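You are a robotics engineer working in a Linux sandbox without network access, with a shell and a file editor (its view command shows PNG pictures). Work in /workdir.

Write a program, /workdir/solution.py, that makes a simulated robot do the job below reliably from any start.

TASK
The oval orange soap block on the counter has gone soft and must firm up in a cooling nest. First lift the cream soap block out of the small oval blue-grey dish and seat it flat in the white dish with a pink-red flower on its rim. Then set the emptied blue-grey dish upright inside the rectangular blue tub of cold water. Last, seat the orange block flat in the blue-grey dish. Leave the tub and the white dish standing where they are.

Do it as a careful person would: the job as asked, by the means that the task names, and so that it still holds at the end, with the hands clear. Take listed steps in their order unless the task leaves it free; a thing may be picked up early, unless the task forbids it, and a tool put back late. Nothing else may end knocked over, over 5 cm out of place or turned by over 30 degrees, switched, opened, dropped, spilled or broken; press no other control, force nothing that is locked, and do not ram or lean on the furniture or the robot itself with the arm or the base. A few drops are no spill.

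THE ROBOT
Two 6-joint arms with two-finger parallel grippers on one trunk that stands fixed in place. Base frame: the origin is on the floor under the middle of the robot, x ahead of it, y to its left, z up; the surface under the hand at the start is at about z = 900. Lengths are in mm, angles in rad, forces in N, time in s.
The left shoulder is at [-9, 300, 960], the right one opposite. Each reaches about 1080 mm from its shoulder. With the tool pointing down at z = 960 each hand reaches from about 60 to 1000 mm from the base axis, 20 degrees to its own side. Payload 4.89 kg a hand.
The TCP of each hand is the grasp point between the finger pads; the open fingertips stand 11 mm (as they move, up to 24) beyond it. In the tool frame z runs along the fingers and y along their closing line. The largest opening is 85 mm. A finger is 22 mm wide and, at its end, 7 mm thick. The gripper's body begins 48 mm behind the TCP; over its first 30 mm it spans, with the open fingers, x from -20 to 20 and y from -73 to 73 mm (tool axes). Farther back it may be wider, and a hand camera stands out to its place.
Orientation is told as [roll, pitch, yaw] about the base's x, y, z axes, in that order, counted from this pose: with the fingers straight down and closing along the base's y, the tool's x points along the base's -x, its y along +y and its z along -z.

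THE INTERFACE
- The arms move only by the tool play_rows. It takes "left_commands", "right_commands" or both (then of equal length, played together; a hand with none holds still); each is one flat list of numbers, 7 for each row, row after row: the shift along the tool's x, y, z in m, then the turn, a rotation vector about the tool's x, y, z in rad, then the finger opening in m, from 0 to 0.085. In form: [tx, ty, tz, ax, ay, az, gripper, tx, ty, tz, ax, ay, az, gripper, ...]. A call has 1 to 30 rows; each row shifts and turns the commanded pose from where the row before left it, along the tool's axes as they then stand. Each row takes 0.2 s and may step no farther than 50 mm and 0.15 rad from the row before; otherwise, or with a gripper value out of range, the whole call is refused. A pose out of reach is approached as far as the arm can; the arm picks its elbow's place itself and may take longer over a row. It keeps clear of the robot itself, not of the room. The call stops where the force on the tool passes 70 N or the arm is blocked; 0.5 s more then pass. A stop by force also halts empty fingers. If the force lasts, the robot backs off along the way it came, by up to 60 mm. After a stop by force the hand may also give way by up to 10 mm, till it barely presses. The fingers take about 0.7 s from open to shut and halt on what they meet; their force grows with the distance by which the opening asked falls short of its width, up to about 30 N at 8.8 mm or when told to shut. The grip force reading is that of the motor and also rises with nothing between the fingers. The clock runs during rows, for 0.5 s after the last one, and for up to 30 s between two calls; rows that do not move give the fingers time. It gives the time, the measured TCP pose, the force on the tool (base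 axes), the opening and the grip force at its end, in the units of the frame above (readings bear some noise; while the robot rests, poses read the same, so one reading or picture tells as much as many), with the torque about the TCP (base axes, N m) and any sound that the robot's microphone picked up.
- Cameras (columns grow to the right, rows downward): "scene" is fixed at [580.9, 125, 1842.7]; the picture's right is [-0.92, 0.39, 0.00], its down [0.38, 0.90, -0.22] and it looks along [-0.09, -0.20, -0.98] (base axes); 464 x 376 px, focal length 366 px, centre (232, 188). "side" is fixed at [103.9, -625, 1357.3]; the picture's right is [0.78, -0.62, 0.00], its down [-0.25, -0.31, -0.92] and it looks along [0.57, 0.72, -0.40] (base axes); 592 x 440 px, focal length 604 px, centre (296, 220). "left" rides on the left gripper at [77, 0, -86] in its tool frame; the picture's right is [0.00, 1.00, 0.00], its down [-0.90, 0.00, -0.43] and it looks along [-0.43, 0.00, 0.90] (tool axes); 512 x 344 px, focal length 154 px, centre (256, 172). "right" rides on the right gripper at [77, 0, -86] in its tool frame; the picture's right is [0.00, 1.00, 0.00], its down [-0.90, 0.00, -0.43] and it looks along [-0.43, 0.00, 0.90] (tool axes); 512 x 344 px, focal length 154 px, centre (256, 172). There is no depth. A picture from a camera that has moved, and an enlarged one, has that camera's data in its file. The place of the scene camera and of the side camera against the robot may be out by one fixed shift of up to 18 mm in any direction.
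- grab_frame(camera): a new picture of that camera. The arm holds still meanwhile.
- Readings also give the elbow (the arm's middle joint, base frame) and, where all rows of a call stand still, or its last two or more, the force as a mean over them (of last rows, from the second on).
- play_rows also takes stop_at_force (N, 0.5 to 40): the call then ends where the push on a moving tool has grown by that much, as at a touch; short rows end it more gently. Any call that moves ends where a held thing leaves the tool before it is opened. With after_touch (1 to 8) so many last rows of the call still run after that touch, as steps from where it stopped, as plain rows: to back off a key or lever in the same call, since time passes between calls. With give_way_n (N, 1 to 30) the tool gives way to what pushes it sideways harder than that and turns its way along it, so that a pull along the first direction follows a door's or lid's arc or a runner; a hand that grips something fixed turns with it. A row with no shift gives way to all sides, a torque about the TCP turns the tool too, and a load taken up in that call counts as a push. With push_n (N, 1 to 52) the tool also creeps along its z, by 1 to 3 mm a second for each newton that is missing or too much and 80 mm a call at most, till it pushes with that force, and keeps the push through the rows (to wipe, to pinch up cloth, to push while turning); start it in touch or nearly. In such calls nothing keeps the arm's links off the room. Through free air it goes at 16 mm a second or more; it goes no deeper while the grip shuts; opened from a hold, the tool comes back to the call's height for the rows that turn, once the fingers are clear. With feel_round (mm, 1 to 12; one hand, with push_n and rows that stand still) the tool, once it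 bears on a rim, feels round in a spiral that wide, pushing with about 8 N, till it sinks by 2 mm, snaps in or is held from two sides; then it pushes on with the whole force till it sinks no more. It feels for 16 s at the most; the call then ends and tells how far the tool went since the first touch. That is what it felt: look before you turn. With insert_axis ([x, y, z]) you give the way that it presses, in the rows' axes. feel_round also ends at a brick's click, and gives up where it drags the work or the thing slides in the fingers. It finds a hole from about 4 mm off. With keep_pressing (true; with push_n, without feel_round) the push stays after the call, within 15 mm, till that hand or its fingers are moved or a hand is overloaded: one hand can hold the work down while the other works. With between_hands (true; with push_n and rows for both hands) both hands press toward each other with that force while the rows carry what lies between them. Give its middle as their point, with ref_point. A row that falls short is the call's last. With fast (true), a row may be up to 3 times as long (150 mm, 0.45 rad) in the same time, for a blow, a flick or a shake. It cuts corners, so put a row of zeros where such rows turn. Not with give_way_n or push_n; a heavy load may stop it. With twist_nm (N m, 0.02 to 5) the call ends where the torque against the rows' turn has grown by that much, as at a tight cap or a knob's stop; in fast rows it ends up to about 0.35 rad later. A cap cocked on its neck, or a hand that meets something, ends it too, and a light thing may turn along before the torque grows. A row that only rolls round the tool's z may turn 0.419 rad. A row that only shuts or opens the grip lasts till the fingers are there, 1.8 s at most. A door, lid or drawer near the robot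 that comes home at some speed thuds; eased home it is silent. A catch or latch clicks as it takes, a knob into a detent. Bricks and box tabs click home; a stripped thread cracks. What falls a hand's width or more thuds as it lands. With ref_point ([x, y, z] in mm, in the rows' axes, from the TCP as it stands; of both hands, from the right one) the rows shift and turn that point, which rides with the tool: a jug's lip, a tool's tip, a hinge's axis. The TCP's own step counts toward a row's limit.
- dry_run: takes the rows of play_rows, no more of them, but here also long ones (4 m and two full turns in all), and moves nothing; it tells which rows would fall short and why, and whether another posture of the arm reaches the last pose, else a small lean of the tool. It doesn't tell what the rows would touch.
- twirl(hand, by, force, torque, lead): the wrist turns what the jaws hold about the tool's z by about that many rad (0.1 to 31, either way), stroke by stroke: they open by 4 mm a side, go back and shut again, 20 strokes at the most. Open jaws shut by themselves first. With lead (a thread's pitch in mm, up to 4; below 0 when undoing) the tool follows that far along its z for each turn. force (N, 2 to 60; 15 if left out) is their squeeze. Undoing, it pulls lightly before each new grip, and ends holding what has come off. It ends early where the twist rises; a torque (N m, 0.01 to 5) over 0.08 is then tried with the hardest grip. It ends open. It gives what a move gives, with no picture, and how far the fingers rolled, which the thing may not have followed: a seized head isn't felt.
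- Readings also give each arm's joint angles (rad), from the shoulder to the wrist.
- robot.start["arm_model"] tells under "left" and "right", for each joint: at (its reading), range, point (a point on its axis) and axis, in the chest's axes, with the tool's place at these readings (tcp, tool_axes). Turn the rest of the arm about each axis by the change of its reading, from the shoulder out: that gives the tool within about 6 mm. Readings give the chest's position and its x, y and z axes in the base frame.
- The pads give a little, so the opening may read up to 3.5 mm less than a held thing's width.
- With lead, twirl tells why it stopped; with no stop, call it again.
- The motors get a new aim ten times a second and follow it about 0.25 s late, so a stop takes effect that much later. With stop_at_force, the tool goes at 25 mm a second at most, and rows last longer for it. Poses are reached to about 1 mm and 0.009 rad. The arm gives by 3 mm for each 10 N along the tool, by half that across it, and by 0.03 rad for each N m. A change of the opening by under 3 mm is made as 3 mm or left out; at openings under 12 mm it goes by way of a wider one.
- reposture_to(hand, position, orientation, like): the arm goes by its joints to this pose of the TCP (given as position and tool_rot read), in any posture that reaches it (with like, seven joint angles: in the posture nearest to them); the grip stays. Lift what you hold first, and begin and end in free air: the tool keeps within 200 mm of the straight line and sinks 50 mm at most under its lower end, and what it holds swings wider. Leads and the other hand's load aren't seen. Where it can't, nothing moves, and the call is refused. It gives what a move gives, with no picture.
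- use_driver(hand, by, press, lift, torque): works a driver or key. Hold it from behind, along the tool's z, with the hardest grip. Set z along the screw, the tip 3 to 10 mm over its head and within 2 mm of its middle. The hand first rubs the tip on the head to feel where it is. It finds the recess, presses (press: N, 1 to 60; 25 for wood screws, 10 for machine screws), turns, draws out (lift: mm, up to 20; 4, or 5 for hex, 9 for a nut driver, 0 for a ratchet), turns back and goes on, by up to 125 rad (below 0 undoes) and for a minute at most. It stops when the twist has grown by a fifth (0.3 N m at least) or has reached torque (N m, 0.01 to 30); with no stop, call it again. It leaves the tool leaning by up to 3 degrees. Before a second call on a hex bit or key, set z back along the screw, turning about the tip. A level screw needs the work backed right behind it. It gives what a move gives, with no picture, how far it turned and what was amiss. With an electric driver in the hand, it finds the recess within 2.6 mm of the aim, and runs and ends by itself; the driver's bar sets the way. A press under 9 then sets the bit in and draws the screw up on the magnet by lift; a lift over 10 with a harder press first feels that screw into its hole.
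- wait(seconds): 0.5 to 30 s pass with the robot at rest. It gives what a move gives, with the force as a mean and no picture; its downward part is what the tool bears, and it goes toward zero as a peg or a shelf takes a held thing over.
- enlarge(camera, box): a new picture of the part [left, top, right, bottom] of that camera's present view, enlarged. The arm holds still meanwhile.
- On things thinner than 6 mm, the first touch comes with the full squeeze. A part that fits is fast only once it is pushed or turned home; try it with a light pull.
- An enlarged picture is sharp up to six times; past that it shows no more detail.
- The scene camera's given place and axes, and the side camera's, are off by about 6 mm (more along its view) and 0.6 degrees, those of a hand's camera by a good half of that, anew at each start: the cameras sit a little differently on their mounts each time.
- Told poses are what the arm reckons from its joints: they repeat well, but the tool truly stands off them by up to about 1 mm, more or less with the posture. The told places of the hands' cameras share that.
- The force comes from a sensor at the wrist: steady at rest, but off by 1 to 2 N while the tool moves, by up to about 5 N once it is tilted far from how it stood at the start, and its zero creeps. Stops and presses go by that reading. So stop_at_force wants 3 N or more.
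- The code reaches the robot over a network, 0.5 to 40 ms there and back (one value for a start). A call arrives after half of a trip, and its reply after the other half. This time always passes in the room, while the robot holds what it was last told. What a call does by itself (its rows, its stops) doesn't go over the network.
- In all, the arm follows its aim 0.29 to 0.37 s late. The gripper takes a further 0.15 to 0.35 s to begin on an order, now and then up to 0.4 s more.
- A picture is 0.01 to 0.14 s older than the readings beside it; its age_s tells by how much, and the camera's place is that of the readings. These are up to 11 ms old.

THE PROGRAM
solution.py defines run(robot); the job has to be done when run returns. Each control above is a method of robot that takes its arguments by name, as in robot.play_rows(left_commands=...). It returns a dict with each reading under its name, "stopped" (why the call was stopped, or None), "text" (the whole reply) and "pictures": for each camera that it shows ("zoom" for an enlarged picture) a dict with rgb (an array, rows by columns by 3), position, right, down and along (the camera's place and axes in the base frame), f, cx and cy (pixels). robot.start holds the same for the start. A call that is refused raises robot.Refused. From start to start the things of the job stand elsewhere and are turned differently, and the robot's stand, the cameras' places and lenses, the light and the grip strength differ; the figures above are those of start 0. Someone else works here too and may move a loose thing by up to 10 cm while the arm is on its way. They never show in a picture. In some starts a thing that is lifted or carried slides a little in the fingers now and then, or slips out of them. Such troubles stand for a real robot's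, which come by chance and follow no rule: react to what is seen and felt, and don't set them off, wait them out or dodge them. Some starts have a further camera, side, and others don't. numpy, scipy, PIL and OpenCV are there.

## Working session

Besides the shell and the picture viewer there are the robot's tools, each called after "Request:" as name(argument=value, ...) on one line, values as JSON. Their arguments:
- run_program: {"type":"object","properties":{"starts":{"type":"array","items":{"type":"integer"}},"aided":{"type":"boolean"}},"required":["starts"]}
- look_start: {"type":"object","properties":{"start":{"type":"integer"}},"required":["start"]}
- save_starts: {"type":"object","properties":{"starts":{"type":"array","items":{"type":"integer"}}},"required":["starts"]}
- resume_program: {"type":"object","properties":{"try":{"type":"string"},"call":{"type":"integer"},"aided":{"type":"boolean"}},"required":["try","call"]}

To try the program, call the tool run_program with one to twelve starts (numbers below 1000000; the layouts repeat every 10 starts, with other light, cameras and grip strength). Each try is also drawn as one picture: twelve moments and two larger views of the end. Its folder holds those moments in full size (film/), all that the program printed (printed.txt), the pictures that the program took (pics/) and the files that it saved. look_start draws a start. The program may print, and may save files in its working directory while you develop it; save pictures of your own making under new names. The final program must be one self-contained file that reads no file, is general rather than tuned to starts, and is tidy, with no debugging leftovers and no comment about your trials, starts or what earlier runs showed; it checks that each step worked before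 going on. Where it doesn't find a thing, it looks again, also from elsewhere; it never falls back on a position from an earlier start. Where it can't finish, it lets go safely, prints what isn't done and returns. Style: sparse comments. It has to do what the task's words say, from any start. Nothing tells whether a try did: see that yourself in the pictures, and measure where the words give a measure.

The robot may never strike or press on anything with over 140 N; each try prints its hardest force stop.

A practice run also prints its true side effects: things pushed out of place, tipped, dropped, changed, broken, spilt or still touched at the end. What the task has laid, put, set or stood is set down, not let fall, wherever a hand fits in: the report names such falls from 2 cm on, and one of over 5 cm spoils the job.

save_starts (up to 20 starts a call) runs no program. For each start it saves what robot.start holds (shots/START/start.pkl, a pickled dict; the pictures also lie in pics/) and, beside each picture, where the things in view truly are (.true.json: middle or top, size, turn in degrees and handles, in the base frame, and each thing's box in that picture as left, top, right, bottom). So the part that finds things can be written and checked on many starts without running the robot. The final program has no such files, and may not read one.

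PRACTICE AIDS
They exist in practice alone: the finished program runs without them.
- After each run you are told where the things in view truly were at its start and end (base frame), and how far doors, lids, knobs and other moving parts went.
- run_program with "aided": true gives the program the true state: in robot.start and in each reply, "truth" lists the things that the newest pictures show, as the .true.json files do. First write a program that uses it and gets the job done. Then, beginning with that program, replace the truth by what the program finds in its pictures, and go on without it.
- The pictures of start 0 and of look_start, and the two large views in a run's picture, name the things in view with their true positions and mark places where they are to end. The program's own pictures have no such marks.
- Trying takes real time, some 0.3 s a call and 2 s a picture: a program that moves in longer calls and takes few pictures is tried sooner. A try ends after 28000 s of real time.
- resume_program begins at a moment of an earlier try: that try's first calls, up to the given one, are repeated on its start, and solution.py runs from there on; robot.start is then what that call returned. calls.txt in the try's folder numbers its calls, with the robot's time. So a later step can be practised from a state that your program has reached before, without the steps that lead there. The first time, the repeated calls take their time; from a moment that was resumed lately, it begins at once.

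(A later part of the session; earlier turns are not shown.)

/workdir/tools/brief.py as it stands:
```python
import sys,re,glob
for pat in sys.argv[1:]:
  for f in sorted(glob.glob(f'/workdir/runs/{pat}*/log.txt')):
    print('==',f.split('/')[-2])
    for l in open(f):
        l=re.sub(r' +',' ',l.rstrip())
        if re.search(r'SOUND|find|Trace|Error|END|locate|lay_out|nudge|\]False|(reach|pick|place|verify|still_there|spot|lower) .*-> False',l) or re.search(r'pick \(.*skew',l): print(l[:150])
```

Request:
run_program(starts=[210,211,212,213,214,215,216,217,218,219])

```text
start 210: the program ran to its end; ended at 150 s after 123 calls; force stops 0; side effects: none; picture: runs/023_start210/film.png
truly, at the start (base frame, mm): milk soap bar middle [580.0, 20.0, 929.0], turned 178.0 degrees; flower dish top [631.0, 224.0, 906.0], turned 108.0 degrees; soap dish middle [580.0, 20.0, 914.0], turned 90.0 degrees; tablet tub top [691.0, -216.0, 904.0], turned 177.0 degrees; honey soap bar middle [618.0, -327.0, 915.0], turned 4.0 degrees; grey dish top [580.0, 20.0, 916.0], turned 90.0 degrees; flowered soap dish middle [631.0, 224.0, 912.0], turned 108.0 degrees; make-up sponge middle [569.0, 320.0, 914.0]; make-up mirror head middle [869.0, 210.0, 1150.0], turned to 0.0 degrees (shut -35.0, open 35.0); laundry tablet tub middle [691.0, -216.0, 925.0], turned 177.0 degrees; clothes peg jaw middle [517.0, -448.0, 905.0], turned to -0.0 degrees (shut 0.0, open 11.0); clothes peg middle [522.0, -452.0, 905.0], turned -130.0 degrees; make-up mirror switch middle [823.0, 210.0, 925.0], turned to -7.0 degrees (shut -7.0, open 7.0); heated roller middle [802.0, -329.0, 973.0], turned -90.0 degrees; heated roller middle [679.0, -460.0, 929.0], turned -90.0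 degrees; face powder compact lid middle [649.0, 440.0, 915.0], turned to -0.0 degrees (shut 0.0, open 150.0)
truly, at the end (base frame, mm): milk soap bar middle [631.0, 225.0, 919.0], turned -160.0 degrees; flower dish top [631.0, 224.0, 906.0], turned 108.0 degrees; soap dish middle [704.0, -216.0, 918.0], turned 87.0 degrees; tablet tub top [691.0, -216.0, 904.0], turned 177.0 degrees; honey soap bar middle [703.0, -215.0, 935.0], turned -3.0 degrees; grey dish top [704.0, -216.0, 920.0], turned 87.0 degrees; clothes peg jaw middle [517.0, -448.0, 905.0], turned to -0.0 degrees (shut 0.0, open 11.0); clothes peg middle [522.0, -452.0, 905.0], turned -130.0 degrees; make-up sponge middle [569.0, 320.0, 914.0]; mask spatula middle [548.0, 520.0, 902.0], turned -85.0 degrees; clothes peg jaw middle [546.0, -551.0, 905.0], turned to -0.0 degrees (shut 0.0, open 11.0); clothes peg middle [552.0, -549.0, 905.0], turned -70.0 degrees; face powder compact lid middle [649.0, 440.0, 915.0], turned to -0.0 degrees (shut 0.0, open 150.0); mixing cup middle [569.0, 590.0, 935.0], turned -90.0 degrees; face powder compact middle [649.0, 440.0, 905.0], turned -78.0 degrees; heated roller middle [679.0, -460.0, 929.0], turned -90.0 degrees
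truly, parts that move: make-up mirror head turns from -35 (shut) to 35 (open) degrees: 0 at the start, 0 to 0 on the way, 0 at the end; clothes peg jaw turns from 0 (shut) to 11 (open) degrees: -0 at the start, -0 to -0 on the way, -0 at the end; make-up mirror switch turns from -7 (shut) to 7 (open) degrees: -7 at the start, -7 to -7 on the way, -7 at the end; face powder compact lid turns from 0 (shut) to 150 (open) degrees: -0 at the start, -0 to -0 on the way, -0 at the end; clothes peg jaw turns from 0 (shut) to 11 (open) degrees: -0 at the start, -0 to -0 on the way, -0 at the end; clothes peg jaw turns from 0 (shut) to 11 (open) degrees: -0 at the start, -0 to -0 on the way, -0 at the end; straightener top arm turns from 0 (shut) to 9 (open) degrees: 9 at the start, 9 to 9 on the way, 9 at the end; hair straightener switch turns from -7 (shut) to 7 (open) degrees: -7 at the start, -7 to -7 on the way, -7 at the end
Done: cream soap into the flowered dish
Done: blue-grey dish into the blue tub
Done: orange soap into the blue-grey dish

start 211: the program ran to its end; ended at 158 s after 137 calls; force stops 0; side effects: none; picture: runs/023_start211/film.png
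truly, at the start (base frame, mm): milk soap bar middle [530.0, 120.0, 929.0], turned 178.0 degrees; flower dish top [451.0, 261.0, 906.0], turned -29.0 degrees; soap dish middle [530.0, 120.0, 914.0], turned 90.0 degrees; tablet tub top [511.0, -135.0, 904.0], turned -175.0 degrees; honey soap bar middle [590.0, -262.0, 915.0], turned 128.0 degrees; grey dish top [530.0, 120.0, 916.0], turned 90.0 degrees; flowered soap dish middle [451.0, 261.0, 912.0], turned -29.0 degrees; laundry tablet tub middle [511.0, -135.0, 925.0], turned -175.0 degrees; clothes peg jaw middle [467.0, -348.0, 905.0], turned to -0.0 degrees (shut 0.0, open 11.0); clothes peg middle [472.0, -352.0, 905.0], turned -130.0 degrees; heated roller middle [629.0, -360.0, 929.0], turned -90.0 degrees; make-up mirror head middle [819.0, 310.0, 1150.0], turned to 0.0 degrees (shut -35.0, open 35.0); heated roller middle [752.0, -229.0, 973.0], turned -90.0 degrees; heated roller middle [752.0, -283.0, 973.0], turned -90.0 degrees; roller heater lid middle [778.0, -310.0, 1007.0], turned to -0.0 degrees (shut 0.0, open 100.0); heated roller middle [752.0, -337.0, 973.0], turned -90.0 degrees
truly, at the end (base frame, mm): milk soap bar middle [451.0, 260.0, 919.0], turned -119.0 degrees; flower dish top [451.0, 261.0, 906.0], turned -29.0 degrees; soap dish middle [522.0, -135.0, 918.0], turned 95.0 degrees; tablet tub top [511.0, -135.0, 904.0], turned -175.0 degrees; honey soap bar middle [524.0, -133.0, 935.0], turned -177.0 degrees; grey dish top [522.0, -135.0, 920.0], turned 95.0 degrees; clothes peg jaw middle [467.0, -348.0, 905.0], turned to -0.0 degrees (shut 0.0, open 11.0); clothes peg middle [472.0, -352.0, 905.0], turned -130.0 degrees; make-up sponge middle [519.0, 420.0, 914.0]; clothes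 peg jaw middle [496.0, -451.0, 905.0], turned to -0.0 degrees (shut 0.0, open 11.0); clothes peg middle [502.0, -449.0, 905.0], turned -70.0 degrees; flowered soap dish middle [451.0, 261.0, 912.0], turned -29.0 degrees; heated roller middle [629.0, -360.0, 929.0], turned -90.0 degrees; face powder compact lid middle [599.0, 540.0, 915.0], turned to -0.0 degrees (shut 0.0, open 150.0); face powder compact middle [599.0, 540.0, 905.0], turned -78.0 degrees; laundry tablet tub middle [511.0, -135.0, 925.0], turned -175.0 degrees
truly, parts that move: clothes peg jaw turns from 0 (shut) to 11 (open) degrees: -0 at the start, -0 to -0 on the way, -0 at the end; make-up mirror head turns from -35 (shut) to 35 (open) degrees: 0 at the start, 0 to 0 on the way, 0 at the end; roller heater lid turns from 0 (shut) to 100 (open) degrees: -0 at the start, -0 to -0 on the way, -0 at the end; clothes peg jaw turns from 0 (shut) to 11 (open) degrees: -0 at the start, -0 to -0 on the way, -0 at the end; clothes peg jaw turns from 0 (shut) to 11 (open) degrees: -0 at the start, -0 to -0 on the way, -0 at the end; roller heater switch turns from -7 (shut) to 7 (open) degrees: -7 at the start, -7 to -7 on the way, -7 at the end; face powder compact lid turns from 0 (shut) to 150 (open) degrees: -0 at the start, -0 to -0 on the way, -0 at the end; make-up mirror switch turns from -7 (shut) to 7 (open) degrees: -7 at the start, -7 to -7 on the way, -7 at the end
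Done: cream soap into the flowered dish
Done: blue-grey dish into the blue tub
Done: orange soap into the blue-grey dish

start 212: the program ran to its end; ended at 202 s after 158 calls; force stops 0; side effects: none; picture: runs/023_start212/film.png
truly, at the start (base frame, mm): milk soap bar middle [480.0, 70.0, 929.0], turned 178.0 degrees; flower dish top [581.0, 299.0, 906.0], turned -151.0 degrees; soap dish middle [480.0, 70.0, 914.0], turned 90.0 degrees; tablet tub top [451.0, -148.0, 904.0], turned 10.0 degrees; honey soap bar middle [495.0, -298.0, 915.0], turned -121.0 degrees; grey dish top [480.0, 70.0, 916.0], turned 90.0 degrees; make-up mirror head middle [769.0, 260.0, 1150.0], turned to 0.0 degrees (shut -35.0, open 35.0); make-up mirror switch middle [723.0, 260.0, 925.0], turned to -7.0 degrees (shut -7.0, open 7.0); flowered soap dish middle [581.0, 299.0, 912.0], turned -151.0 degrees; make-up mirror middle [769.0, 260.0, 1025.0], turned -90.0 degrees; laundry tablet tub middle [451.0, -148.0, 925.0], turned 10.0 degrees; heated roller middle [702.0, -279.0, 973.0], turned -90.0 degrees; heated roller middle [702.0, -333.0, 973.0], turned -90.0 degrees; make-up sponge middle [469.0, 370.0, 914.0]; roller heater lid middle [728.0, -360.0, 1007.0], turned to -0.0 degrees (shut 0.0, open 100.0); heated roller middle [756.0, -279.0, 973.0], turned -90.0 degrees
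truly, at the end (base frame, mm): milk soap bar middle [582.0, 301.0, 919.0], turned 119.0 degrees; flower dish top [581.0, 299.0, 906.0], turned -151.0 degrees; soap dish middle [440.0, -151.0, 918.0], turned -80.0 degrees; tablet tub top [451.0, -148.0, 904.0], turned 10.0 degrees; honey soap bar middle [439.0, -151.0, 935.0], turned -170.0 degrees; grey dish top [440.0, -151.0, 920.0], turned -80.0 degrees; make-up sponge middle [469.0, 370.0, 914.0]; clothes peg jaw middle [417.0, -398.0, 905.0], turned to -0.0 degrees (shut 0.0, open 11.0); clothes peg middle [422.0, -402.0, 905.0], turned -130.0 degrees; heated roller middle [579.0, -410.0, 929.0], turned -90.0 degrees; clothes peg middle [452.0, -499.0, 905.0], turned -70.0 degrees; clothes peg jaw middle [446.0, -501.0, 905.0], turned to -0.0 degrees (shut 0.0, open 11.0); face powder compact lid middle [549.0, 490.0, 915.0], turned to -0.0 degrees (shut 0.0, open 150.0); face powder compact middle [549.0, 490.0, 905.0], turned -78.0 degrees; flowered soap dish middle [581.0, 299.0, 912.0], turned -151.0 degrees; heated roller middle [702.0, -387.0, 973.0], turned -90.0 degrees
truly, parts that move: make-up mirror head turns from -35 (shut) to 35 (open) degrees: 0 at the start, 0 to 0 on the way, 0 at the end; make-up mirror switch turns from -7 (shut) to 7 (open) degrees: -7 at the start, -7 to -7 on the way, -7 at the end; roller heater lid turns from 0 (shut) to 100 (open) degrees: -0 at the start, -0 to -0 on the way, -0 at the end; straightener top arm turns from 0 (shut) to 9 (open) degrees: 9 at the start, 9 to 9 on the way, 9 at the end; clothes peg jaw turns from 0 (shut) to 11 (open) degrees: -0 at the start, -0 to -0 on the way, -0 at the end; clothes peg jaw turns from 0 (shut) to 11 (open) degrees: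 -0 at the start, -0 to -0 on the way, -0 at the end; face powder compact lid turns from 0 (shut) to 150 (open) degrees: -0 at the start, -0 to -0 on the way, -0 at the end; clothes peg jaw turns from 0 (shut) to 11 (open) degrees: -0 at the start, -0 to -0 on the way, -0 at the end
Done: cream soap into the flowered dish
Done: blue-grey dish into the blue tub
Done: orange soap into the blue-grey dish

start 213: the program ran to its end; ended at 169 s after 137 calls; force stops 0; side effects: none; picture: runs/023_start213/film.png
truly, at the start (base frame, mm): milk soap bar middle [580.0, 70.0, 929.0], turned 178.0 degrees; flower dish top [641.0, 284.0, 906.0], turned 91.0 degrees; soap dish middle [580.0, 70.0, 914.0], turned 90.0 degrees; tablet tub top [698.0, -162.0, 904.0], turned -3.0 degrees; honey soap bar middle [642.0, -260.0, 915.0], turned -12.0 degrees; grey dish top [580.0, 70.0, 916.0], turned 90.0 degrees; flowered soap dish middle [641.0, 284.0, 912.0], turned 91.0 degrees; clothes peg jaw middle [517.0, -398.0, 905.0], turned to -0.0 degrees (shut 0.0, open 11.0); clothes peg middle [522.0, -402.0, 905.0], turned -130.0 degrees; make-up sponge middle [569.0, 370.0, 914.0]; laundry tablet tub middle [698.0, -162.0, 925.0], turned -3.0 degrees; heated roller middle [679.0, -410.0, 929.0], turned -90.0 degrees; heated roller middle [802.0, -279.0, 973.0], turned -90.0 degrees; clothes peg middle [552.0, -499.0, 905.0], turned -70.0 degrees; clothes peg jaw middle [546.0, -501.0, 905.0], turned to -0.0 degrees (shut 0.0, open 11.0); make-up mirror head middle [869.0, 260.0, 1150.0], turned to 0.0 degrees (shut -35.0, open 35.0)
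truly, at the end (base frame, mm): milk soap bar middle [641.0, 284.0, 919.0], turned -177.0 degrees; flower dish top [641.0, 284.0, 906.0], turned 91.0 degrees; soap dish middle [708.0, -162.0, 918.0], turned -96.0 degrees; tablet tub top [698.0, -162.0, 904.0], turned -3.0 degrees; honey soap bar middle [708.0, -161.0, 935.0], turned -7.0 degrees; grey dish top [708.0, -162.0, 920.0], turned -96.0 degrees; clothes peg jaw middle [517.0, -398.0, 905.0], turned to -0.0 degrees (shut 0.0, open 11.0); clothes peg middle [522.0, -402.0, 905.0], turned -130.0 degrees; make-up sponge middle [569.0, 370.0, 914.0]; clothes peg jaw middle [546.0, -501.0, 905.0], turned to -0.0 degrees (shut 0.0, open 11.0); clothes peg middle [552.0, -499.0, 905.0], turned -70.0 degrees; mask spatula middle [548.0, 570.0, 902.0], turned -85.0 degrees; heated roller middle [679.0, -410.0, 929.0], turned -90.0 degrees; flowered soap dish middle [641.0, 284.0, 912.0], turned 91.0 degrees; face powder compact lid middle [649.0, 490.0, 915.0], turned to -0.0 degrees (shut 0.0, open 150.0); face powder compact middle [649.0, 490.0, 905.0], turned -78.0 degrees
truly, parts that move: clothes peg jaw turns from 0 (shut) to 11 (open) degrees: -0 at the start, -0 to -0 on the way, -0 at the end; clothes peg jaw turns from 0 (shut) to 11 (open) degrees: -0 at the start, -0 to -0 on the way, -0 at the end; make-up mirror head turns from -35 (shut) to 35 (open) degrees: 0 at the start, 0 to 0 on the way, 0 at the end; clothes peg jaw turns from 0 (shut) to 11 (open) degrees: -0 at the start, -0 to -0 on the way, -0 at the end; face powder compact lid turns from 0 (shut) to 150 (open) degrees: -0 at the start, -0 to -0 on the way, -0 at the end; make-up mirror switch turns from -7 (shut) to 7 (open) degrees: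 -7 at the start, -7 to -7 on the way, -7 at the end; straightener top arm turns from 0 (shut) to 9 (open) degrees: 9 at the start, 9 to 9 on the way, 9 at the end; hair straightener switch turns from -7 (shut) to 7 (open) degrees: -7 at the start, -7 to -7 on the way, -7 at the end
Done: cream soap into the flowered dish
Done: blue-grey dish into the blue tub
Done: orange soap into the blue-grey dish

start 214: the program ran to its end; ended at 176 s after 139 calls; force stops 0; side effects: none; picture: runs/023_start214/film.png
truly, at the start (base frame, mm): milk soap bar middle [530.0, 20.0, 929.0], turned 178.0 degrees; flower dish top [638.0, 293.0, 906.0], turned 113.0 degrees; soap dish middle [530.0, 20.0, 914.0], turned 90.0 degrees; tablet tub top [490.0, -126.0, 904.0], turned -91.0 degrees; honey soap bar middle [430.0, -347.0, 915.0], turned -10.0 degrees; grey dish top [530.0, 20.0, 916.0], turned 90.0 degrees; make-up sponge middle [519.0, 320.0, 914.0]; flowered soap dish middle [638.0, 293.0, 912.0], turned 113.0 degrees; make-up mirror head middle [819.0, 210.0, 1150.0], turned to 0.0 degrees (shut -35.0, open 35.0); face powder compact lid middle [599.0, 440.0, 915.0], turned to -0.0 degrees (shut 0.0, open 150.0); face powder compact middle [599.0, 440.0, 905.0], turned -78.0 degrees; make-up mirror switch middle [773.0, 210.0, 925.0], turned to -7.0 degrees (shut -7.0, open 7.0); laundry tablet tub middle [490.0, -126.0, 925.0], turned -91.0 degrees; clothes peg jaw middle [467.0, -448.0, 905.0], turned to -0.0 degrees (shut 0.0, open 11.0); clothes peg middle [472.0, -452.0, 905.0], turned -130.0 degrees; mask spatula middle [498.0, 520.0, 902.0], turned -85.0 degrees
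truly, at the end (base frame, mm): milk soap bar middle [638.0, 292.0, 919.0], turned -157.0 degrees; flower dish top [638.0, 293.0, 906.0], turned 113.0 degrees; soap dish middle [491.0, -117.0, 918.0], turned 179.0 degrees; tablet tub top [490.0, -126.0, 904.0], turned -91.0 degrees; honey soap bar middle [491.0, -117.0, 935.0], turned -90.0 degrees; grey dish top [491.0, -117.0, 920.0], turned 179.0 degrees; clothes peg jaw middle [467.0, -448.0, 905.0], turned to -0.0 degrees (shut 0.0, open 11.0); make-up sponge middle [519.0, 320.0, 914.0]; clothes peg middle [472.0, -452.0, 905.0], turned -130.0 degrees; mask spatula middle [498.0, 520.0, 902.0], turned -85.0 degrees; face powder compact lid middle [599.0, 440.0, 915.0], turned to -0.0 degrees (shut 0.0, open 150.0); face powder compact middle [599.0, 440.0, 905.0], turned -78.0 degrees; heated roller middle [629.0, -460.0, 929.0], turned -90.0 degrees; clothes peg jaw middle [496.0, -551.0, 905.0], turned to -0.0 degrees (shut 0.0, open 11.0); clothes peg middle [502.0, -549.0, 905.0], turned -70.0 degrees; mixing cup middle [519.0, 590.0, 935.0], turned -90.0 degrees
truly, parts that move: make-up mirror head turns from -35 (shut) to 35 (open) degrees: 0 at the start, 0 to 0 on the way, 0 at the end; face powder compact lid turns from 0 (shut) to 150 (open) degrees: -0 at the start, -0 to -0 on the way, -0 at the end; make-up mirror switch turns from -7 (shut) to 7 (open) degrees: -7 at the start, -7 to -7 on the way, -7 at the end; clothes peg jaw turns from 0 (shut) to 11 (open) degrees: -0 at the start, -0 to -0 on the way, -0 at the end; straightener top arm turns from 0 (shut) to 9 (open) degrees: 9 at the start, 9 to 9 on the way, 9 at the end; clothes peg jaw turns from 0 (shut) to 11 (open) degrees: -0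 at the start, -0 to -0 on the way, -0 at the end; clothes peg jaw turns from 0 (shut) to 11 (open) degrees: -0 at the start, -0 to -0 on the way, -0 at the end; hair straightener switch turns from -7 (shut) to 7 (open) degrees: -7 at the start, -7 to -7 on the way, -7 at the end
Done: cream soap into the flowered dish
Done: blue-grey dish into the blue tub
Done: orange soap into the blue-grey dish

start 215: the program ran to its end; ended at 169 s after 137 calls; force stops 0; side effects: none; picture: runs/023_start215/film.png
truly, at the start (base frame, mm): milk soap bar middle [480.0, 20.0, 929.0], turned 178.0 degrees; flower dish top [563.0, 210.0, 906.0], turned -61.0 degrees; soap dish middle [480.0, 20.0, 914.0], turned 90.0 degrees; tablet tub top [438.0, -140.0, 904.0], turned -87.0 degrees; honey soap bar middle [505.0, -403.0, 915.0], turned -105.0 degrees; grey dish top [480.0, 20.0, 916.0], turned 90.0 degrees; heated roller middle [702.0, -329.0, 973.0], turned -90.0 degrees; roller heater lid middle [728.0, -410.0, 1007.0], turned to -0.0 degrees (shut 0.0, open 100.0); heated roller middle [702.0, -383.0, 973.0], turned -90.0 degrees; flowered soap dish middle [563.0, 210.0, 912.0], turned -61.0 degrees; make-up mirror head middle [769.0, 210.0, 1150.0], turned to 0.0 degrees (shut -35.0, open 35.0); heated roller middle [756.0, -329.0, 973.0], turned -90.0 degrees; heated roller middle [702.0, -437.0, 973.0], turned -90.0 degrees; heated roller middle [756.0, -383.0, 973.0], turned -90.0 degrees; make-up sponge middle [469.0, 320.0, 914.0]; heated roller middle [579.0, -460.0, 929.0], turned -90.0 degrees
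truly, at the end (base frame, mm): milk soap bar middle [563.0, 210.0, 919.0], turned -150.0 degrees; flower dish top [563.0, 210.0, 906.0], turned -61.0 degrees; soap dish middle [440.0, -152.0, 918.0], turned 3.0 degrees; tablet tub top [438.0, -140.0, 904.0], turned -87.0 degrees; honey soap bar middle [441.0, -151.0, 935.0], turned 93.0 degrees; grey dish top [440.0, -152.0, 920.0], turned 3.0 degrees; make-up sponge middle [469.0, 320.0, 914.0]; clothes peg jaw middle [417.0, -447.0, 905.0], turned to -0.0 degrees (shut 0.0, open 11.0); clothes peg middle [422.0, -452.0, 905.0], turned -130.0 degrees; face powder compact lid middle [548.0, 440.0, 915.0], turned to -0.0 degrees (shut 0.0, open 150.0); heated roller middle [579.0, -460.0, 929.0], turned -90.0 degrees; face powder compact middle [549.0, 440.0, 905.0], turned -78.0 degrees; mask spatula middle [448.0, 520.0, 902.0], turned -85.0 degrees; clothes peg middle [452.0, -549.0, 905.0], turned -70.0 degrees; clothes peg jaw middle [446.0, -551.0, 905.0], turned to -0.0 degrees (shut 0.0, open 11.0); mixing cup middle [469.0, 590.0, 935.0], turned -90.0 degrees
truly, parts that move: roller heater lid turns from 0 (shut) to 100 (open) degrees: -0 at the start, -0 to -0 on the way, -0 at the end; make-up mirror head turns from -35 (shut) to 35 (open) degrees: 0 at the start, 0 to 0 on the way, 0 at the end; straightener top arm turns from 0 (shut) to 9 (open) degrees: 9 at the start, 9 to 9 on the way, 9 at the end; make-up mirror switch turns from -7 (shut) to 7 (open) degrees: -7 at the start, -7 to -7 on the way, -7 at the end; clothes peg jaw turns from 0 (shut) to 11 (open) degrees: -0 at the start, -0 to -0 on the way, -0 at the end; clothes peg jaw turns from 0 (shut) to 11 (open) degrees: -0 at the start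, -0 to -0 on the way, -0 at the end; face powder compact lid turns from 0 (shut) to 150 (open) degrees: -0 at the start, -0 to -0 on the way, -0 at the end; clothes peg jaw turns from 0 (shut) to 11 (open) degrees: -0 at the start, -0 to -0 on the way, -0 at the end
Done: cream soap into the flowered dish
Done: blue-grey dish into the blue tub
Done: orange soap into the blue-grey dish

start 216: the program ran to its end; ended at 151 s after 126 calls; force stops 0; side effects: none; picture: runs/023_start216/film.png
truly, at the start (base frame, mm): milk soap bar middle [530.0, 70.0, 929.0], turned 178.0 degrees; flower dish top [614.0, 217.0, 906.0], turned 39.0 degrees; soap dish middle [530.0, 70.0, 914.0], turned 90.0 degrees; tablet tub top [477.0, -114.0, 904.0], turned 119.0 degrees; honey soap bar middle [638.0, -308.0, 915.0], turned 170.0 degrees; grey dish top [530.0, 70.0, 916.0], turned 90.0 degrees; flowered soap dish middle [614.0, 217.0, 912.0], turned 39.0 degrees; make-up sponge middle [519.0, 370.0, 914.0]; make-up mirror head middle [819.0, 260.0, 1150.0], turned to 0.0 degrees (shut -35.0, open 35.0); laundry tablet tub middle [477.0, -114.0, 925.0], turned 119.0 degrees; make-up mirror switch middle [773.0, 260.0, 925.0], turned to -7.0 degrees (shut -7.0, open 7.0); straightener top arm middle [723.0, -40.0, 945.0], turned to 9.0 degrees (shut 0.0, open 9.0); make-up mirror middle [819.0, 260.0, 1025.0], turned -90.0 degrees; face powder compact lid middle [599.0, 490.0, 915.0], turned to -0.0 degrees (shut 0.0, open 150.0); clothes peg jaw middle [467.0, -398.0, 905.0], turned to -0.0 degrees (shut 0.0, open 11.0); clothes peg middle [472.0, -402.0, 905.0], turned -130.0 degrees
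truly, at the end (base frame, mm): milk soap bar middle [614.0, 217.0, 919.0], turned 130.0 degrees; flower dish top [614.0, 217.0, 906.0], turned 39.0 degrees; soap dish middle [471.0, -109.0, 918.0], turned -149.0 degrees; tablet tub top [477.0, -114.0, 904.0], turned 119.0 degrees; honey soap bar middle [469.0, -110.0, 935.0], turned 120.0 degrees; grey dish top [471.0, -109.0, 920.0], turned -149.0 degrees; clothes peg jaw middle [467.0, -398.0, 905.0], turned to -0.0 degrees (shut 0.0, open 11.0); clothes peg middle [472.0, -402.0, 905.0], turned -130.0 degrees; make-up sponge middle [519.0, 370.0, 914.0]; clothes peg jaw middle [496.0, -501.0, 905.0], turned to -0.0 degrees (shut 0.0, open 11.0); clothes peg middle [502.0, -499.0, 905.0], turned -70.0 degrees; heated roller middle [629.0, -410.0, 929.0], turned -90.0 degrees; face powder compact lid middle [599.0, 490.0, 915.0], turned to -0.0 degrees (shut 0.0, open 150.0); mask spatula middle [498.0, 570.0, 902.0], turned -85.0 degrees; face powder compact middle [599.0, 490.0, 905.0], turned -78.0 degrees; flowered soap dish middle [614.0, 217.0, 912.0], turned 39.0 degrees
truly, parts that move: make-up mirror head turns from -35 (shut) to 35 (open) degrees: 0 at the start, 0 to 0 on the way, 0 at the end; make-up mirror switch turns from -7 (shut) to 7 (open) degrees: -7 at the start, -7 to -7 on the way, -7 at the end; straightener top arm turns from 0 (shut) to 9 (open) degrees: 9 at the start, 9 to 9 on the way, 9 at the end; face powder compact lid turns from 0 (shut) to 150 (open) degrees: -0 at the start, -0 to -0 on the way, -0 at the end; clothes peg jaw turns from 0 (shut) to 11 (open) degrees: -0 at the start, -0 to -0 on the way, -0 at the end; roller heater lid turns from 0 (shut) to 100 (open) degrees: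 -0 at the start, -0 to -0 on the way, -0 at the end; clothes peg jaw turns from 0 (shut) to 11 (open) degrees: -0 at the start, -0 to -0 on the way, -0 at the end; clothes peg jaw turns from 0 (shut) to 11 (open) degrees: -0 at the start, -0 to -0 on the way, -0 at the end
Done: cream soap into the flowered dish
Done: blue-grey dish into the blue tub
Done: orange soap into the blue-grey dish

start 217: the program ran to its end; ended at 170 s after 137 calls; force stops 0; side effects: none; picture: runs/023_start217/film.png
truly, at the start (base frame, mm): milk soap bar middle [580.0, 70.0, 929.0], turned 178.0 degrees; flower dish top [625.0, 211.0, 906.0], turned 47.0 degrees; soap dish middle [580.0, 70.0, 914.0], turned 90.0 degrees; tablet tub top [500.0, -79.0, 904.0], turned 98.0 degrees; honey soap bar middle [593.0, -218.0, 915.0], turned -45.0 degrees; grey dish top [580.0, 70.0, 916.0], turned 90.0 degrees; flowered soap dish middle [625.0, 211.0, 912.0], turned 47.0 degrees; make-up sponge middle [569.0, 370.0, 914.0]; laundry tablet tub middle [500.0, -79.0, 925.0], turned 98.0 degrees; clothes peg jaw middle [517.0, -398.0, 905.0], turned to -0.0 degrees (shut 0.0, open 11.0); clothes peg middle [522.0, -402.0, 905.0], turned -130.0 degrees; make-up mirror head middle [869.0, 260.0, 1150.0], turned to 0.0 degrees (shut -35.0, open 35.0); heated roller middle [679.0, -410.0, 929.0], turned -90.0 degrees; face powder compact lid middle [649.0, 490.0, 915.0], turned to -0.0 degrees (shut 0.0, open 150.0); heated roller middle [802.0, -279.0, 973.0], turned -90.0 degrees; face powder compact middle [649.0, 490.0, 905.0], turned -78.0 degrees
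truly, at the end (base frame, mm): milk soap bar middle [625.0, 211.0, 919.0], turned 138.0 degrees; flower dish top [625.0, 211.0, 906.0], turned 47.0 degrees; soap dish middle [500.0, -88.0, 918.0], turned 9.0 degrees; tablet tub top [500.0, -79.0, 904.0], turned 99.0 degrees; honey soap bar middle [502.0, -87.0, 935.0], turned -79.0 degrees; grey dish top [500.0, -88.0, 920.0], turned 9.0 degrees; clothes peg jaw middle [517.0, -398.0, 905.0], turned to -0.0 degrees (shut 0.0, open 11.0); clothes peg middle [522.0, -402.0, 905.0], turned -130.0 degrees; make-up sponge middle [569.0, 370.0, 914.0]; clothes peg jaw middle [546.0, -501.0, 905.0], turned to -0.0 degrees (shut 0.0, open 11.0); clothes peg middle [552.0, -499.0, 905.0], turned -70.0 degrees; mask spatula middle [548.0, 570.0, 902.0], turned -85.0 degrees; heated roller middle [679.0, -410.0, 929.0], turned -90.0 degrees; face powder compact lid middle [649.0, 490.0, 915.0], turned to -0.0 degrees (shut 0.0, open 150.0); face powder compact middle [649.0, 490.0, 905.0], turned -78.0 degrees; flowered soap dish middle [625.0, 211.0, 912.0], turned 47.0 degrees
truly, parts that move: clothes peg jaw turns from 0 (shut) to 11 (open) degrees: -0 at the start, -0 to -0 on the way, -0 at the end; make-up mirror head turns from -35 (shut) to 35 (open) degrees: 0 at the start, 0 to 0 on the way, 0 at the end; face powder compact lid turns from 0 (shut) to 150 (open) degrees: -0 at the start, -0 to -0 on the way, -0 at the end; roller heater lid turns from 0 (shut) to 100 (open) degrees: -0 at the start, -0 to -0 on the way, -0 at the end; clothes peg jaw turns from 0 (shut) to 11 (open) degrees: -0 at the start, -0 to -0 on the way, -0 at the end; clothes peg jaw turns from 0 (shut) to 11 (open) degrees: -0 at the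 start, -0 to -0 on the way, -0 at the end; make-up mirror switch turns from -7 (shut) to 7 (open) degrees: -7 at the start, -7 to -7 on the way, -7 at the end; straightener top arm turns from 0 (shut) to 9 (open) degrees: 9 at the start, 9 to 9 on the way, 9 at the end
Done: cream soap into the flowered dish
Done: blue-grey dish into the blue tub
Done: orange soap into the blue-grey dish

start 218: the program ran to its end; ended at 170 s after 140 calls; force stops 0; side effects: none; picture: runs/023_start218/film.png
truly, at the start (base frame, mm): milk soap bar middle [480.0, 120.0, 929.0], turned 178.0 degrees; flower dish top [438.0, 316.0, 906.0], turned -82.0 degrees; soap dish middle [480.0, 120.0, 914.0], turned 90.0 degrees; tablet tub top [441.0, -32.0, 904.0], turned -56.0 degrees; honey soap bar middle [548.0, -221.0, 915.0], turned 12.0 degrees; grey dish top [480.0, 120.0, 916.0], turned 90.0 degrees; make-up mirror head middle [769.0, 310.0, 1150.0], turned to 0.0 degrees (shut -35.0, open 35.0); laundry tablet tub middle [441.0, -32.0, 925.0], turned -56.0 degrees; make-up sponge middle [469.0, 420.0, 914.0]; face powder compact lid middle [549.0, 540.0, 915.0], turned to -0.0 degrees (shut 0.0, open 150.0); straightener top arm middle [673.0, 10.0, 945.0], turned to 9.0 degrees (shut 0.0, open 9.0); heated roller middle [702.0, -229.0, 973.0], turned -90.0 degrees; day cream jar lid middle [717.0, 523.0, 933.0], turned -93.0 degrees; face powder compact middle [549.0, 540.0, 905.0], turned -78.0 degrees; make-up mirror switch middle [723.0, 310.0, 925.0], turned to -7.0 degrees (shut -7.0, open 7.0); flowered soap dish middle [438.0, 316.0, 912.0], turned -82.0 degrees
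truly, at the end (base frame, mm): milk soap bar middle [437.0, 315.0, 919.0], turned -172.0 degrees; flower dish top [438.0, 316.0, 906.0], turned -82.0 degrees; soap dish middle [437.0, -28.0, 918.0], turned -144.0 degrees; tablet tub top [441.0, -32.0, 904.0], turned -56.0 degrees; honey soap bar middle [438.0, -28.0, 935.0], turned -54.0 degrees; grey dish top [437.0, -28.0, 920.0], turned -144.0 degrees; make-up sponge middle [469.0, 420.0, 914.0]; clothes peg middle [422.0, -352.0, 905.0], turned -130.0 degrees; clothes peg jaw middle [417.0, -348.0, 905.0], turned to -0.0 degrees (shut 0.0, open 11.0); flowered soap dish middle [438.0, 316.0, 912.0], turned -82.0 degrees; clothes peg middle [452.0, -449.0, 905.0], turned -70.0 degrees; clothes peg jaw middle [446.0, -451.0, 905.0], turned to -0.0 degrees (shut 0.0, open 11.0); heated roller middle [579.0, -360.0, 929.0], turned -90.0 degrees; face powder compact lid middle [549.0, 540.0, 915.0], turned to -0.0 degrees (shut 0.0, open 150.0); face powder compact middle [549.0, 540.0, 905.0], turned -78.0 degrees; heated roller middle [702.0, -391.0, 973.0], turned -90.0 degrees
truly, parts that move: make-up mirror head turns from -35 (shut) to 35 (open) degrees: 0 at the start, 0 to 0 on the way, 0 at the end; face powder compact lid turns from 0 (shut) to 150 (open) degrees: -0 at the start, -0 to -0 on the way, -0 at the end; straightener top arm turns from 0 (shut) to 9 (open) degrees: 9 at the start, 9 to 9 on the way, 9 at the end; make-up mirror switch turns from -7 (shut) to 7 (open) degrees: -7 at the start, -7 to -7 on the way, -7 at the end; clothes peg jaw turns from 0 (shut) to 11 (open) degrees: -0 at the start, -0 to -0 on the way, -0 at the end; roller heater lid turns from 0 (shut) to 100 (open)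 degrees: -0 at the start, -0 to -0 on the way, -0 at the end; clothes peg jaw turns from 0 (shut) to 11 (open) degrees: -0 at the start, -0 to -0 on the way, -0 at the end; clothes peg jaw turns from 0 (shut) to 11 (open) degrees: -0 at the start, -0 to -0 on the way, -0 at the end
Done: cream soap into the flowered dish
Done: blue-grey dish into the blue tub
Done: orange soap into the blue-grey dish

start 219: the program ran to its end; ended at 150 s after 125 calls; force stops 0; side effects: none; picture: runs/023_start219/film.png
truly, at the start (base frame, mm): milk soap bar middle [580.0, 70.0, 929.0], turned 178.0 degrees; flower dish top [682.0, 236.0, 906.0], turned 43.0 degrees; soap dish middle [580.0, 70.0, 914.0], turned 90.0 degrees; tablet tub top [526.0, -106.0, 904.0], turned 34.0 degrees; honey soap bar middle [670.0, -330.0, 915.0], turned -11.0 degrees; grey dish top [580.0, 70.0, 916.0], turned 90.0 degrees; laundry tablet tub middle [526.0, -106.0, 925.0], turned 34.0 degrees; clothes peg jaw middle [517.0, -398.0, 905.0], turned to -0.0 degrees (shut 0.0, open 11.0); clothes peg middle [522.0, -402.0, 905.0], turned -130.0 degrees; heated roller middle [679.0, -410.0, 929.0], turned -90.0 degrees; flowered soap dish middle [682.0, 236.0, 912.0], turned 43.0 degrees; make-up sponge middle [569.0, 370.0, 914.0]; heated roller middle [802.0, -279.0, 973.0], turned -90.0 degrees; heated roller middle [802.0, -333.0, 973.0], turned -90.0 degrees; roller heater lid middle [828.0, -360.0, 1007.0], turned to -0.0 degrees (shut 0.0, open 100.0); clothes peg middle [552.0, -499.0, 905.0], turned -70.0 degrees
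truly, at the end (base frame, mm): milk soap bar middle [683.0, 237.0, 919.0], turned 134.0 degrees; flower dish top [682.0, 236.0, 906.0], turned 43.0 degrees; soap dish middle [518.0, -111.0, 918.0], turned 124.0 degrees; tablet tub top [526.0, -106.0, 904.0], turned 34.0 degrees; honey soap bar middle [519.0, -111.0, 935.0], turned 34.0 degrees; grey dish top [518.0, -111.0, 920.0], turned 124.0 degrees; clothes peg jaw middle [517.0, -398.0, 905.0], turned to -0.0 degrees (shut 0.0, open 11.0); clothes peg middle [522.0, -402.0, 905.0], turned -130.0 degrees; make-up sponge middle [569.0, 370.0, 914.0]; clothes peg jaw middle [546.0, -501.0, 905.0], turned to -0.0 degrees (shut 0.0, open 11.0); clothes peg middle [552.0, -499.0, 905.0], turned -70.0 degrees; mask spatula middle [548.0, 570.0, 902.0], turned -85.0 degrees; heated roller middle [679.0, -410.0, 929.0], turned -90.0 degrees; face powder compact lid middle [649.0, 490.0, 915.0], turned to -0.0 degrees (shut 0.0, open 150.0); face powder compact middle [649.0, 490.0, 905.0], turned -78.0 degrees; mixing cup middle [569.0, 640.0, 935.0], turned -90.0 degrees
truly, parts that move: clothes peg jaw turns from 0 (shut) to 11 (open) degrees: -0 at the start, -0 to -0 on the way, -0 at the end; roller heater lid turns from 0 (shut) to 100 (open) degrees: -0 at the start, -0 to -0 on the way, -0 at the end; make-up mirror head turns from -35 (shut) to 35 (open) degrees: 0 at the start, 0 to 0 on the way, 0 at the end; clothes peg jaw turns from 0 (shut) to 11 (open) degrees: -0 at the start, -0 to -0 on the way, -0 at the end; clothes peg jaw turns from 0 (shut) to 11 (open) degrees: -0 at the start, -0 to -0 on the way, -0 at the end; face powder compact lid turns from 0 (shut) to 150 (open) degrees: -0 at the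 start, -0 to -0 on the way, -0 at the end; make-up mirror switch turns from -7 (shut) to 7 (open) degrees: -7 at the start, -7 to -7 on the way, -7 at the end; straightener top arm turns from 0 (shut) to 9 (open) degrees: 9 at the start, 9 to 9 on the way, 9 at the end
Done: cream soap into the flowered dish
Done: blue-grey dish into the blue tub
Done: orange soap into the blue-grey dish
```

```bash
cd /workdir; python tools/brief.py 023
```

```text
== 023_start210
 150.1 END cpu 13
== 023_start211
 114.5 #48 still_there (orange) -> False known
 114.5 #48 reach (orange G2) -> False gap 47.3 [ 592.5 -261.3 973.4][-0. -0. -0.9]
 114.5 #48 pick (orange G2) -> False gap 47.3 [ 592.5 -261.3 973.4][-0. -0. -0.9]
 158.3 END cpu 14
== 023_start212
 86.5 #35 still_there (blue-grey) -> False known
 88.3 #35 reach (blue-grey G2) -> False gap 19.9 [548.7 70.9 983.2][-0.3 -0. -1.6]
 88.3 #35 pick (blue-grey G2) -> False gap 19.9 [548.7 70.9 983.2][-0.3 -0. -1.6]
 110.4 #41 place (blue G2) -> False gap 0.0 [ 493. 137.9 1020.5][-0.3 0. -1.6]
 201.8 END cpu 16
== 023_start213
 122.5 #48 still_there (orange) -> False known
 122.5 #48 reach (orange G2) -> False gap 47.3 [ 643.5 -259.9 973.6][ 0. 0. -0.2]
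 122.5 #48 pick (orange G2) -> False gap 47.3 [ 643.5 -259.9 973.6][ 0. 0. -0.2]
 168.7 END cpu 14
== 023_start214
 88.2 #35 still_there (blue-grey) -> False known
 90.1 #35 reach (blue-grey G0) -> False gap 20.5 [458.1 21.6 983.2][ 0.3 0. -1.6]
 90.1 #35 pick (blue-grey G0) -> False gap 20.5 [458.1 21.6 983.2][ 0.3 0. -1.6]
 175.9 END cpu 14
== 023_start215
 117.5 #48 still_there (orange) -> False known
 117.5 #48 reach (orange G3) -> False gap 72.0 [ 506.7 -402.4 967.1][-0. 0. -0.3]
 117.5 #48 pick (orange G3) -> False gap 72.0 [ 506.7 -402.4 967.1][-0. 0. -0.3]
 169.4 END cpu 14
== 023_start216
 150.7 END cpu 13
== 023_start217
 84.0 #35 still_there (blue-grey) -> False known
 84.0 #35 reach (blue-grey G1) -> False gap 19.9 [510.1 68.6 983.6][-0.3 -0. 1.6]
 84.0 #35 pick (blue-grey G1) -> False gap 19.9 [510.1 68.6 983.6][-0.3 -0. 1.6]
 169.8 END cpu 14
== 023_start218
 124.0 #48 still_there (orange) -> False known
 124.0 #48 reach (orange G0) -> False gap 47.2 [ 548.4 -222. 974. ][0. 0. 0.2]
 124.0 #48 pick (orange G0) -> False gap 47.2 [ 548.4 -222. 974. ][0. 0. 0.2]
 170.1 END cpu 14
== 023_start219
 150.4 END cpu 13
```

```bash
cd /workdir; for s in 211 213 215 218; do echo == $s; grep -E "match \(orange|still_there \(orange" runs/023_start$s/log.txt | cut -c1-150 | head -8; done; for s in 212 214 217; do echo == $s; grep -E "match \(blue-grey|still_there \(blue-grey|check_load" runs/023_start$s/log.txt | awk '$1>60 && $1<135' | cut -c1-150 | head -10; done
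```

```text
== 211
   2.2   #7 match (orange) -> [588.5 -261.2 915.0 y127.9 t0.0] s0.76 e0.80 c0.96 v1.00 
 107.6    #46 match (orange) -> [591.6 -261.7 915.0 y127.7 t0.0] s0.77 e0.80 c0.96 v1.00 
 114.5     #48 still_there (orange) -> False  known 
 120.2    #52 match (orange) -> [521.8 -258.7 915.0 y125.1 t0.0] s0.77 e0.81 c0.95 v1.00 
 127.0     #54 still_there (orange) -> True  known 
 129.8     #55 still_there (orange) -> True  known 
 147.9     #62 match (orange) -> [525.7 -133.0 935.0 y3.8 t0.0] s0.74 e0.78 c0.95 v1.00 
 149.2    #64 match (orange) -> [525.6 -133.0 935.0 y4.0 t0.0] s0.74 e0.79 c0.94 v1.00 
== 213
   2.6   #7 match (orange) -> [650.0 -260.9 915.0 y168.1 t0.0] s0.59 e0.78 c0.76 v1.00 
 116.0    #46 match (orange) -> [643.2 -259.5 915.0 y168.3 t0.0] s0.74 e0.81 c0.91 v1.00 
 122.5     #48 still_there (orange) -> False  known 
 127.9    #52 match (orange) -> [552.1 -288.8 915.0 y166.5 t0.0] s0.77 e0.83 c0.93 v1.00 
 129.1    #53 match (orange) -> [552.5 -288.0 915.0 y166.5 t0.0] s0.76 e0.84 c0.91 v1.00 
 135.0     #55 still_there (orange) -> True  known 
 137.6     #56 still_there (orange) -> True  known 
 158.1     #63 match (orange) -> [709.0 -159.7 935.0 y173.8 t0.0] s0.64 e0.75 c0.86 v1.00 
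== 215
   3.1   #7 match (orange) -> [505.9 -403.4 915.0 y73.7 t0.0] s0.73 e0.83 c0.88 v1.00 
 111.3    #46 match (orange) -> [506.2 -402.4 915.0 y74.6 t0.0] s0.75 e0.82 c0.92 v1.00 
 117.5     #48 still_there (orange) -> False  known 
 124.7    #52 match (orange) -> [488.7 -471.5 915.0 y74.5 t0.0] s0.74 e0.82 c0.91 v1.00 
 132.3     #54 still_there (orange) -> True  known 
 134.9     #55 still_there (orange) -> True  known 
 157.9     #62 match (orange) -> [441.9 -150.6 935.0 y93.0 t0.0] s0.73 e0.77 c0.95 v1.00 
 159.3    #64 match (orange) -> [441.9 -150.6 935.0 y93.0 t0.0] s0.74 e0.78 c0.95 v1.00 
== 218
   3.6   #7 match (orange) -> [549.6 -221.4 915.0 y11.8 t0.0] s0.73 e0.83 c0.88 v1.00 
 118.2    #46 match (orange) -> [548.1 -222.2 915.0 y11.8 t0.0] s0.75 e0.83 c0.90 v1.00 
 124.0     #48 still_there (orange) -> False  known 
 130.2    #52 match (orange) -> [478.8 -185.1 915.0 y26.0 t0.0] s0.20 e0.31 c0.65 v0.70 
 131.6    #53 match (orange) -> [464.8 -190.5 915.0 y11.1 t0.0] s0.74 e0.82 c0.91 v1.00 
 137.3     #55 still_there (orange) -> True  known 
 140.1     #56 still_there (orange) -> True  known 
 159.3     #63 match (orange) -> [438.4 -29.3 935.0 y126.5 t0.0] s0.71 e0.79 c0.90 v1.00 
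== 212
  75.7    #32 match (blue-grey) -> [479.7 71.3 900.0 y0.3 t0.0] s0.47 e0.52 c0.91 v1.00 
  83.9     #34 still_there (blue-grey) -> True  known 
  86.5     #35 still_there (blue-grey) -> False  known 
  96.0    #38 match (blue-grey) -> [436.0 137.6 900.0 y0.6 t0.0] s0.51 e0.55 c0.92 v1.00 
 104.0     #40 still_there (blue-grey) -> True  known 
 106.8     #41 still_there (blue-grey) -> True  known 
 110.4    #41 check_load () -> False gap 0.0 [435.6 137.6 981.5 y0.6 t0.4]
 119.6    #44 match (blue-grey) -> [480.2 150.9 900.0 y3.9 t0.0] s0.47 e0.51 c0.91 v1.00 
 121.0    #45 match (blue-grey) -> [480.1 150.4 900.0 y3.9 t0.0] s0.50 e0.54 c0.92 v1.00 
 124.0    #46 match (blue-grey) -> [480.2 150.2 900.0 y4.1 t0.0] s0.49 e0.54 c0.92 v1.00 
== 214
  77.1    #32 match (blue-grey) -> [528.4 21.6 900.0 y0.2 t0.0] s0.46 e0.56 c0.81 v1.00 
  85.3     #34 still_there (blue-grey) -> True  known 
  88.2     #35 still_there (blue-grey) -> False  known 
  97.3    #38 match (blue-grey) -> [565.0 56.1 900.0 y0.5 t0.0] s0.47 e0.57 c0.83 v1.00 
 105.7     #40 still_there (blue-grey) -> True  known 
 108.5     #41 still_there (blue-grey) -> True  known 
 112.1    #42 check_load () -> True gap 5.7 [564.8 56.6 981.8 y0.5 t0.6]
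 115.7     #43 check_load () -> True gap 5.7 [488.8 -114.0 972.5 y89.7 t1.5]
 117.5     #45 check_load () -> True gap 5.7 [488.2 -115.0 959.1 y89.2 t0.4]
 129.1     #48 match (blue-grey) -> [491.7 -115.7 904.0 y88.3 t0.0] s0.44 e0.54 c0.82 v1.00 
== 217
  75.7    #33 match (blue-grey) -> [581.1 68.8 900.0 y0.0 t0.0] s0.51 e0.55 c0.92 v1.00 
  84.0     #35 still_there (blue-grey) -> False  known 
  91.5    #38 match (blue-grey) -> [539.6 119.1 900.0 y3.4 t0.0] s0.50 e0.55 c0.91 v1.00 
  99.8     #40 still_there (blue-grey) -> True  known 
 102.6     #41 still_there (blue-grey) -> True  known 
 106.3    #42 check_load () -> True gap 6.0 [539.4 119.2 981.0 y3.4 t0.1]
 109.7     #43 check_load () -> True gap 5.5 [501.9 -92.3 971.8 y-81.9 t2.0]
 111.5     #45 check_load () -> True gap 5.5 [501.6 -90.4 959.4 y-81.5 t0.1]
 123.4     #48 match (blue-grey) -> [502.3 -89.0 904.0 y101.7 t0.0] s0.44 e0.50 c0.90 v1.00 
 124.8    #50 match (blue-grey) -> [502.3 -89.0 904.0 y101.7 t0.0] s0.44 e0.49 c0.90 v1.00 
```

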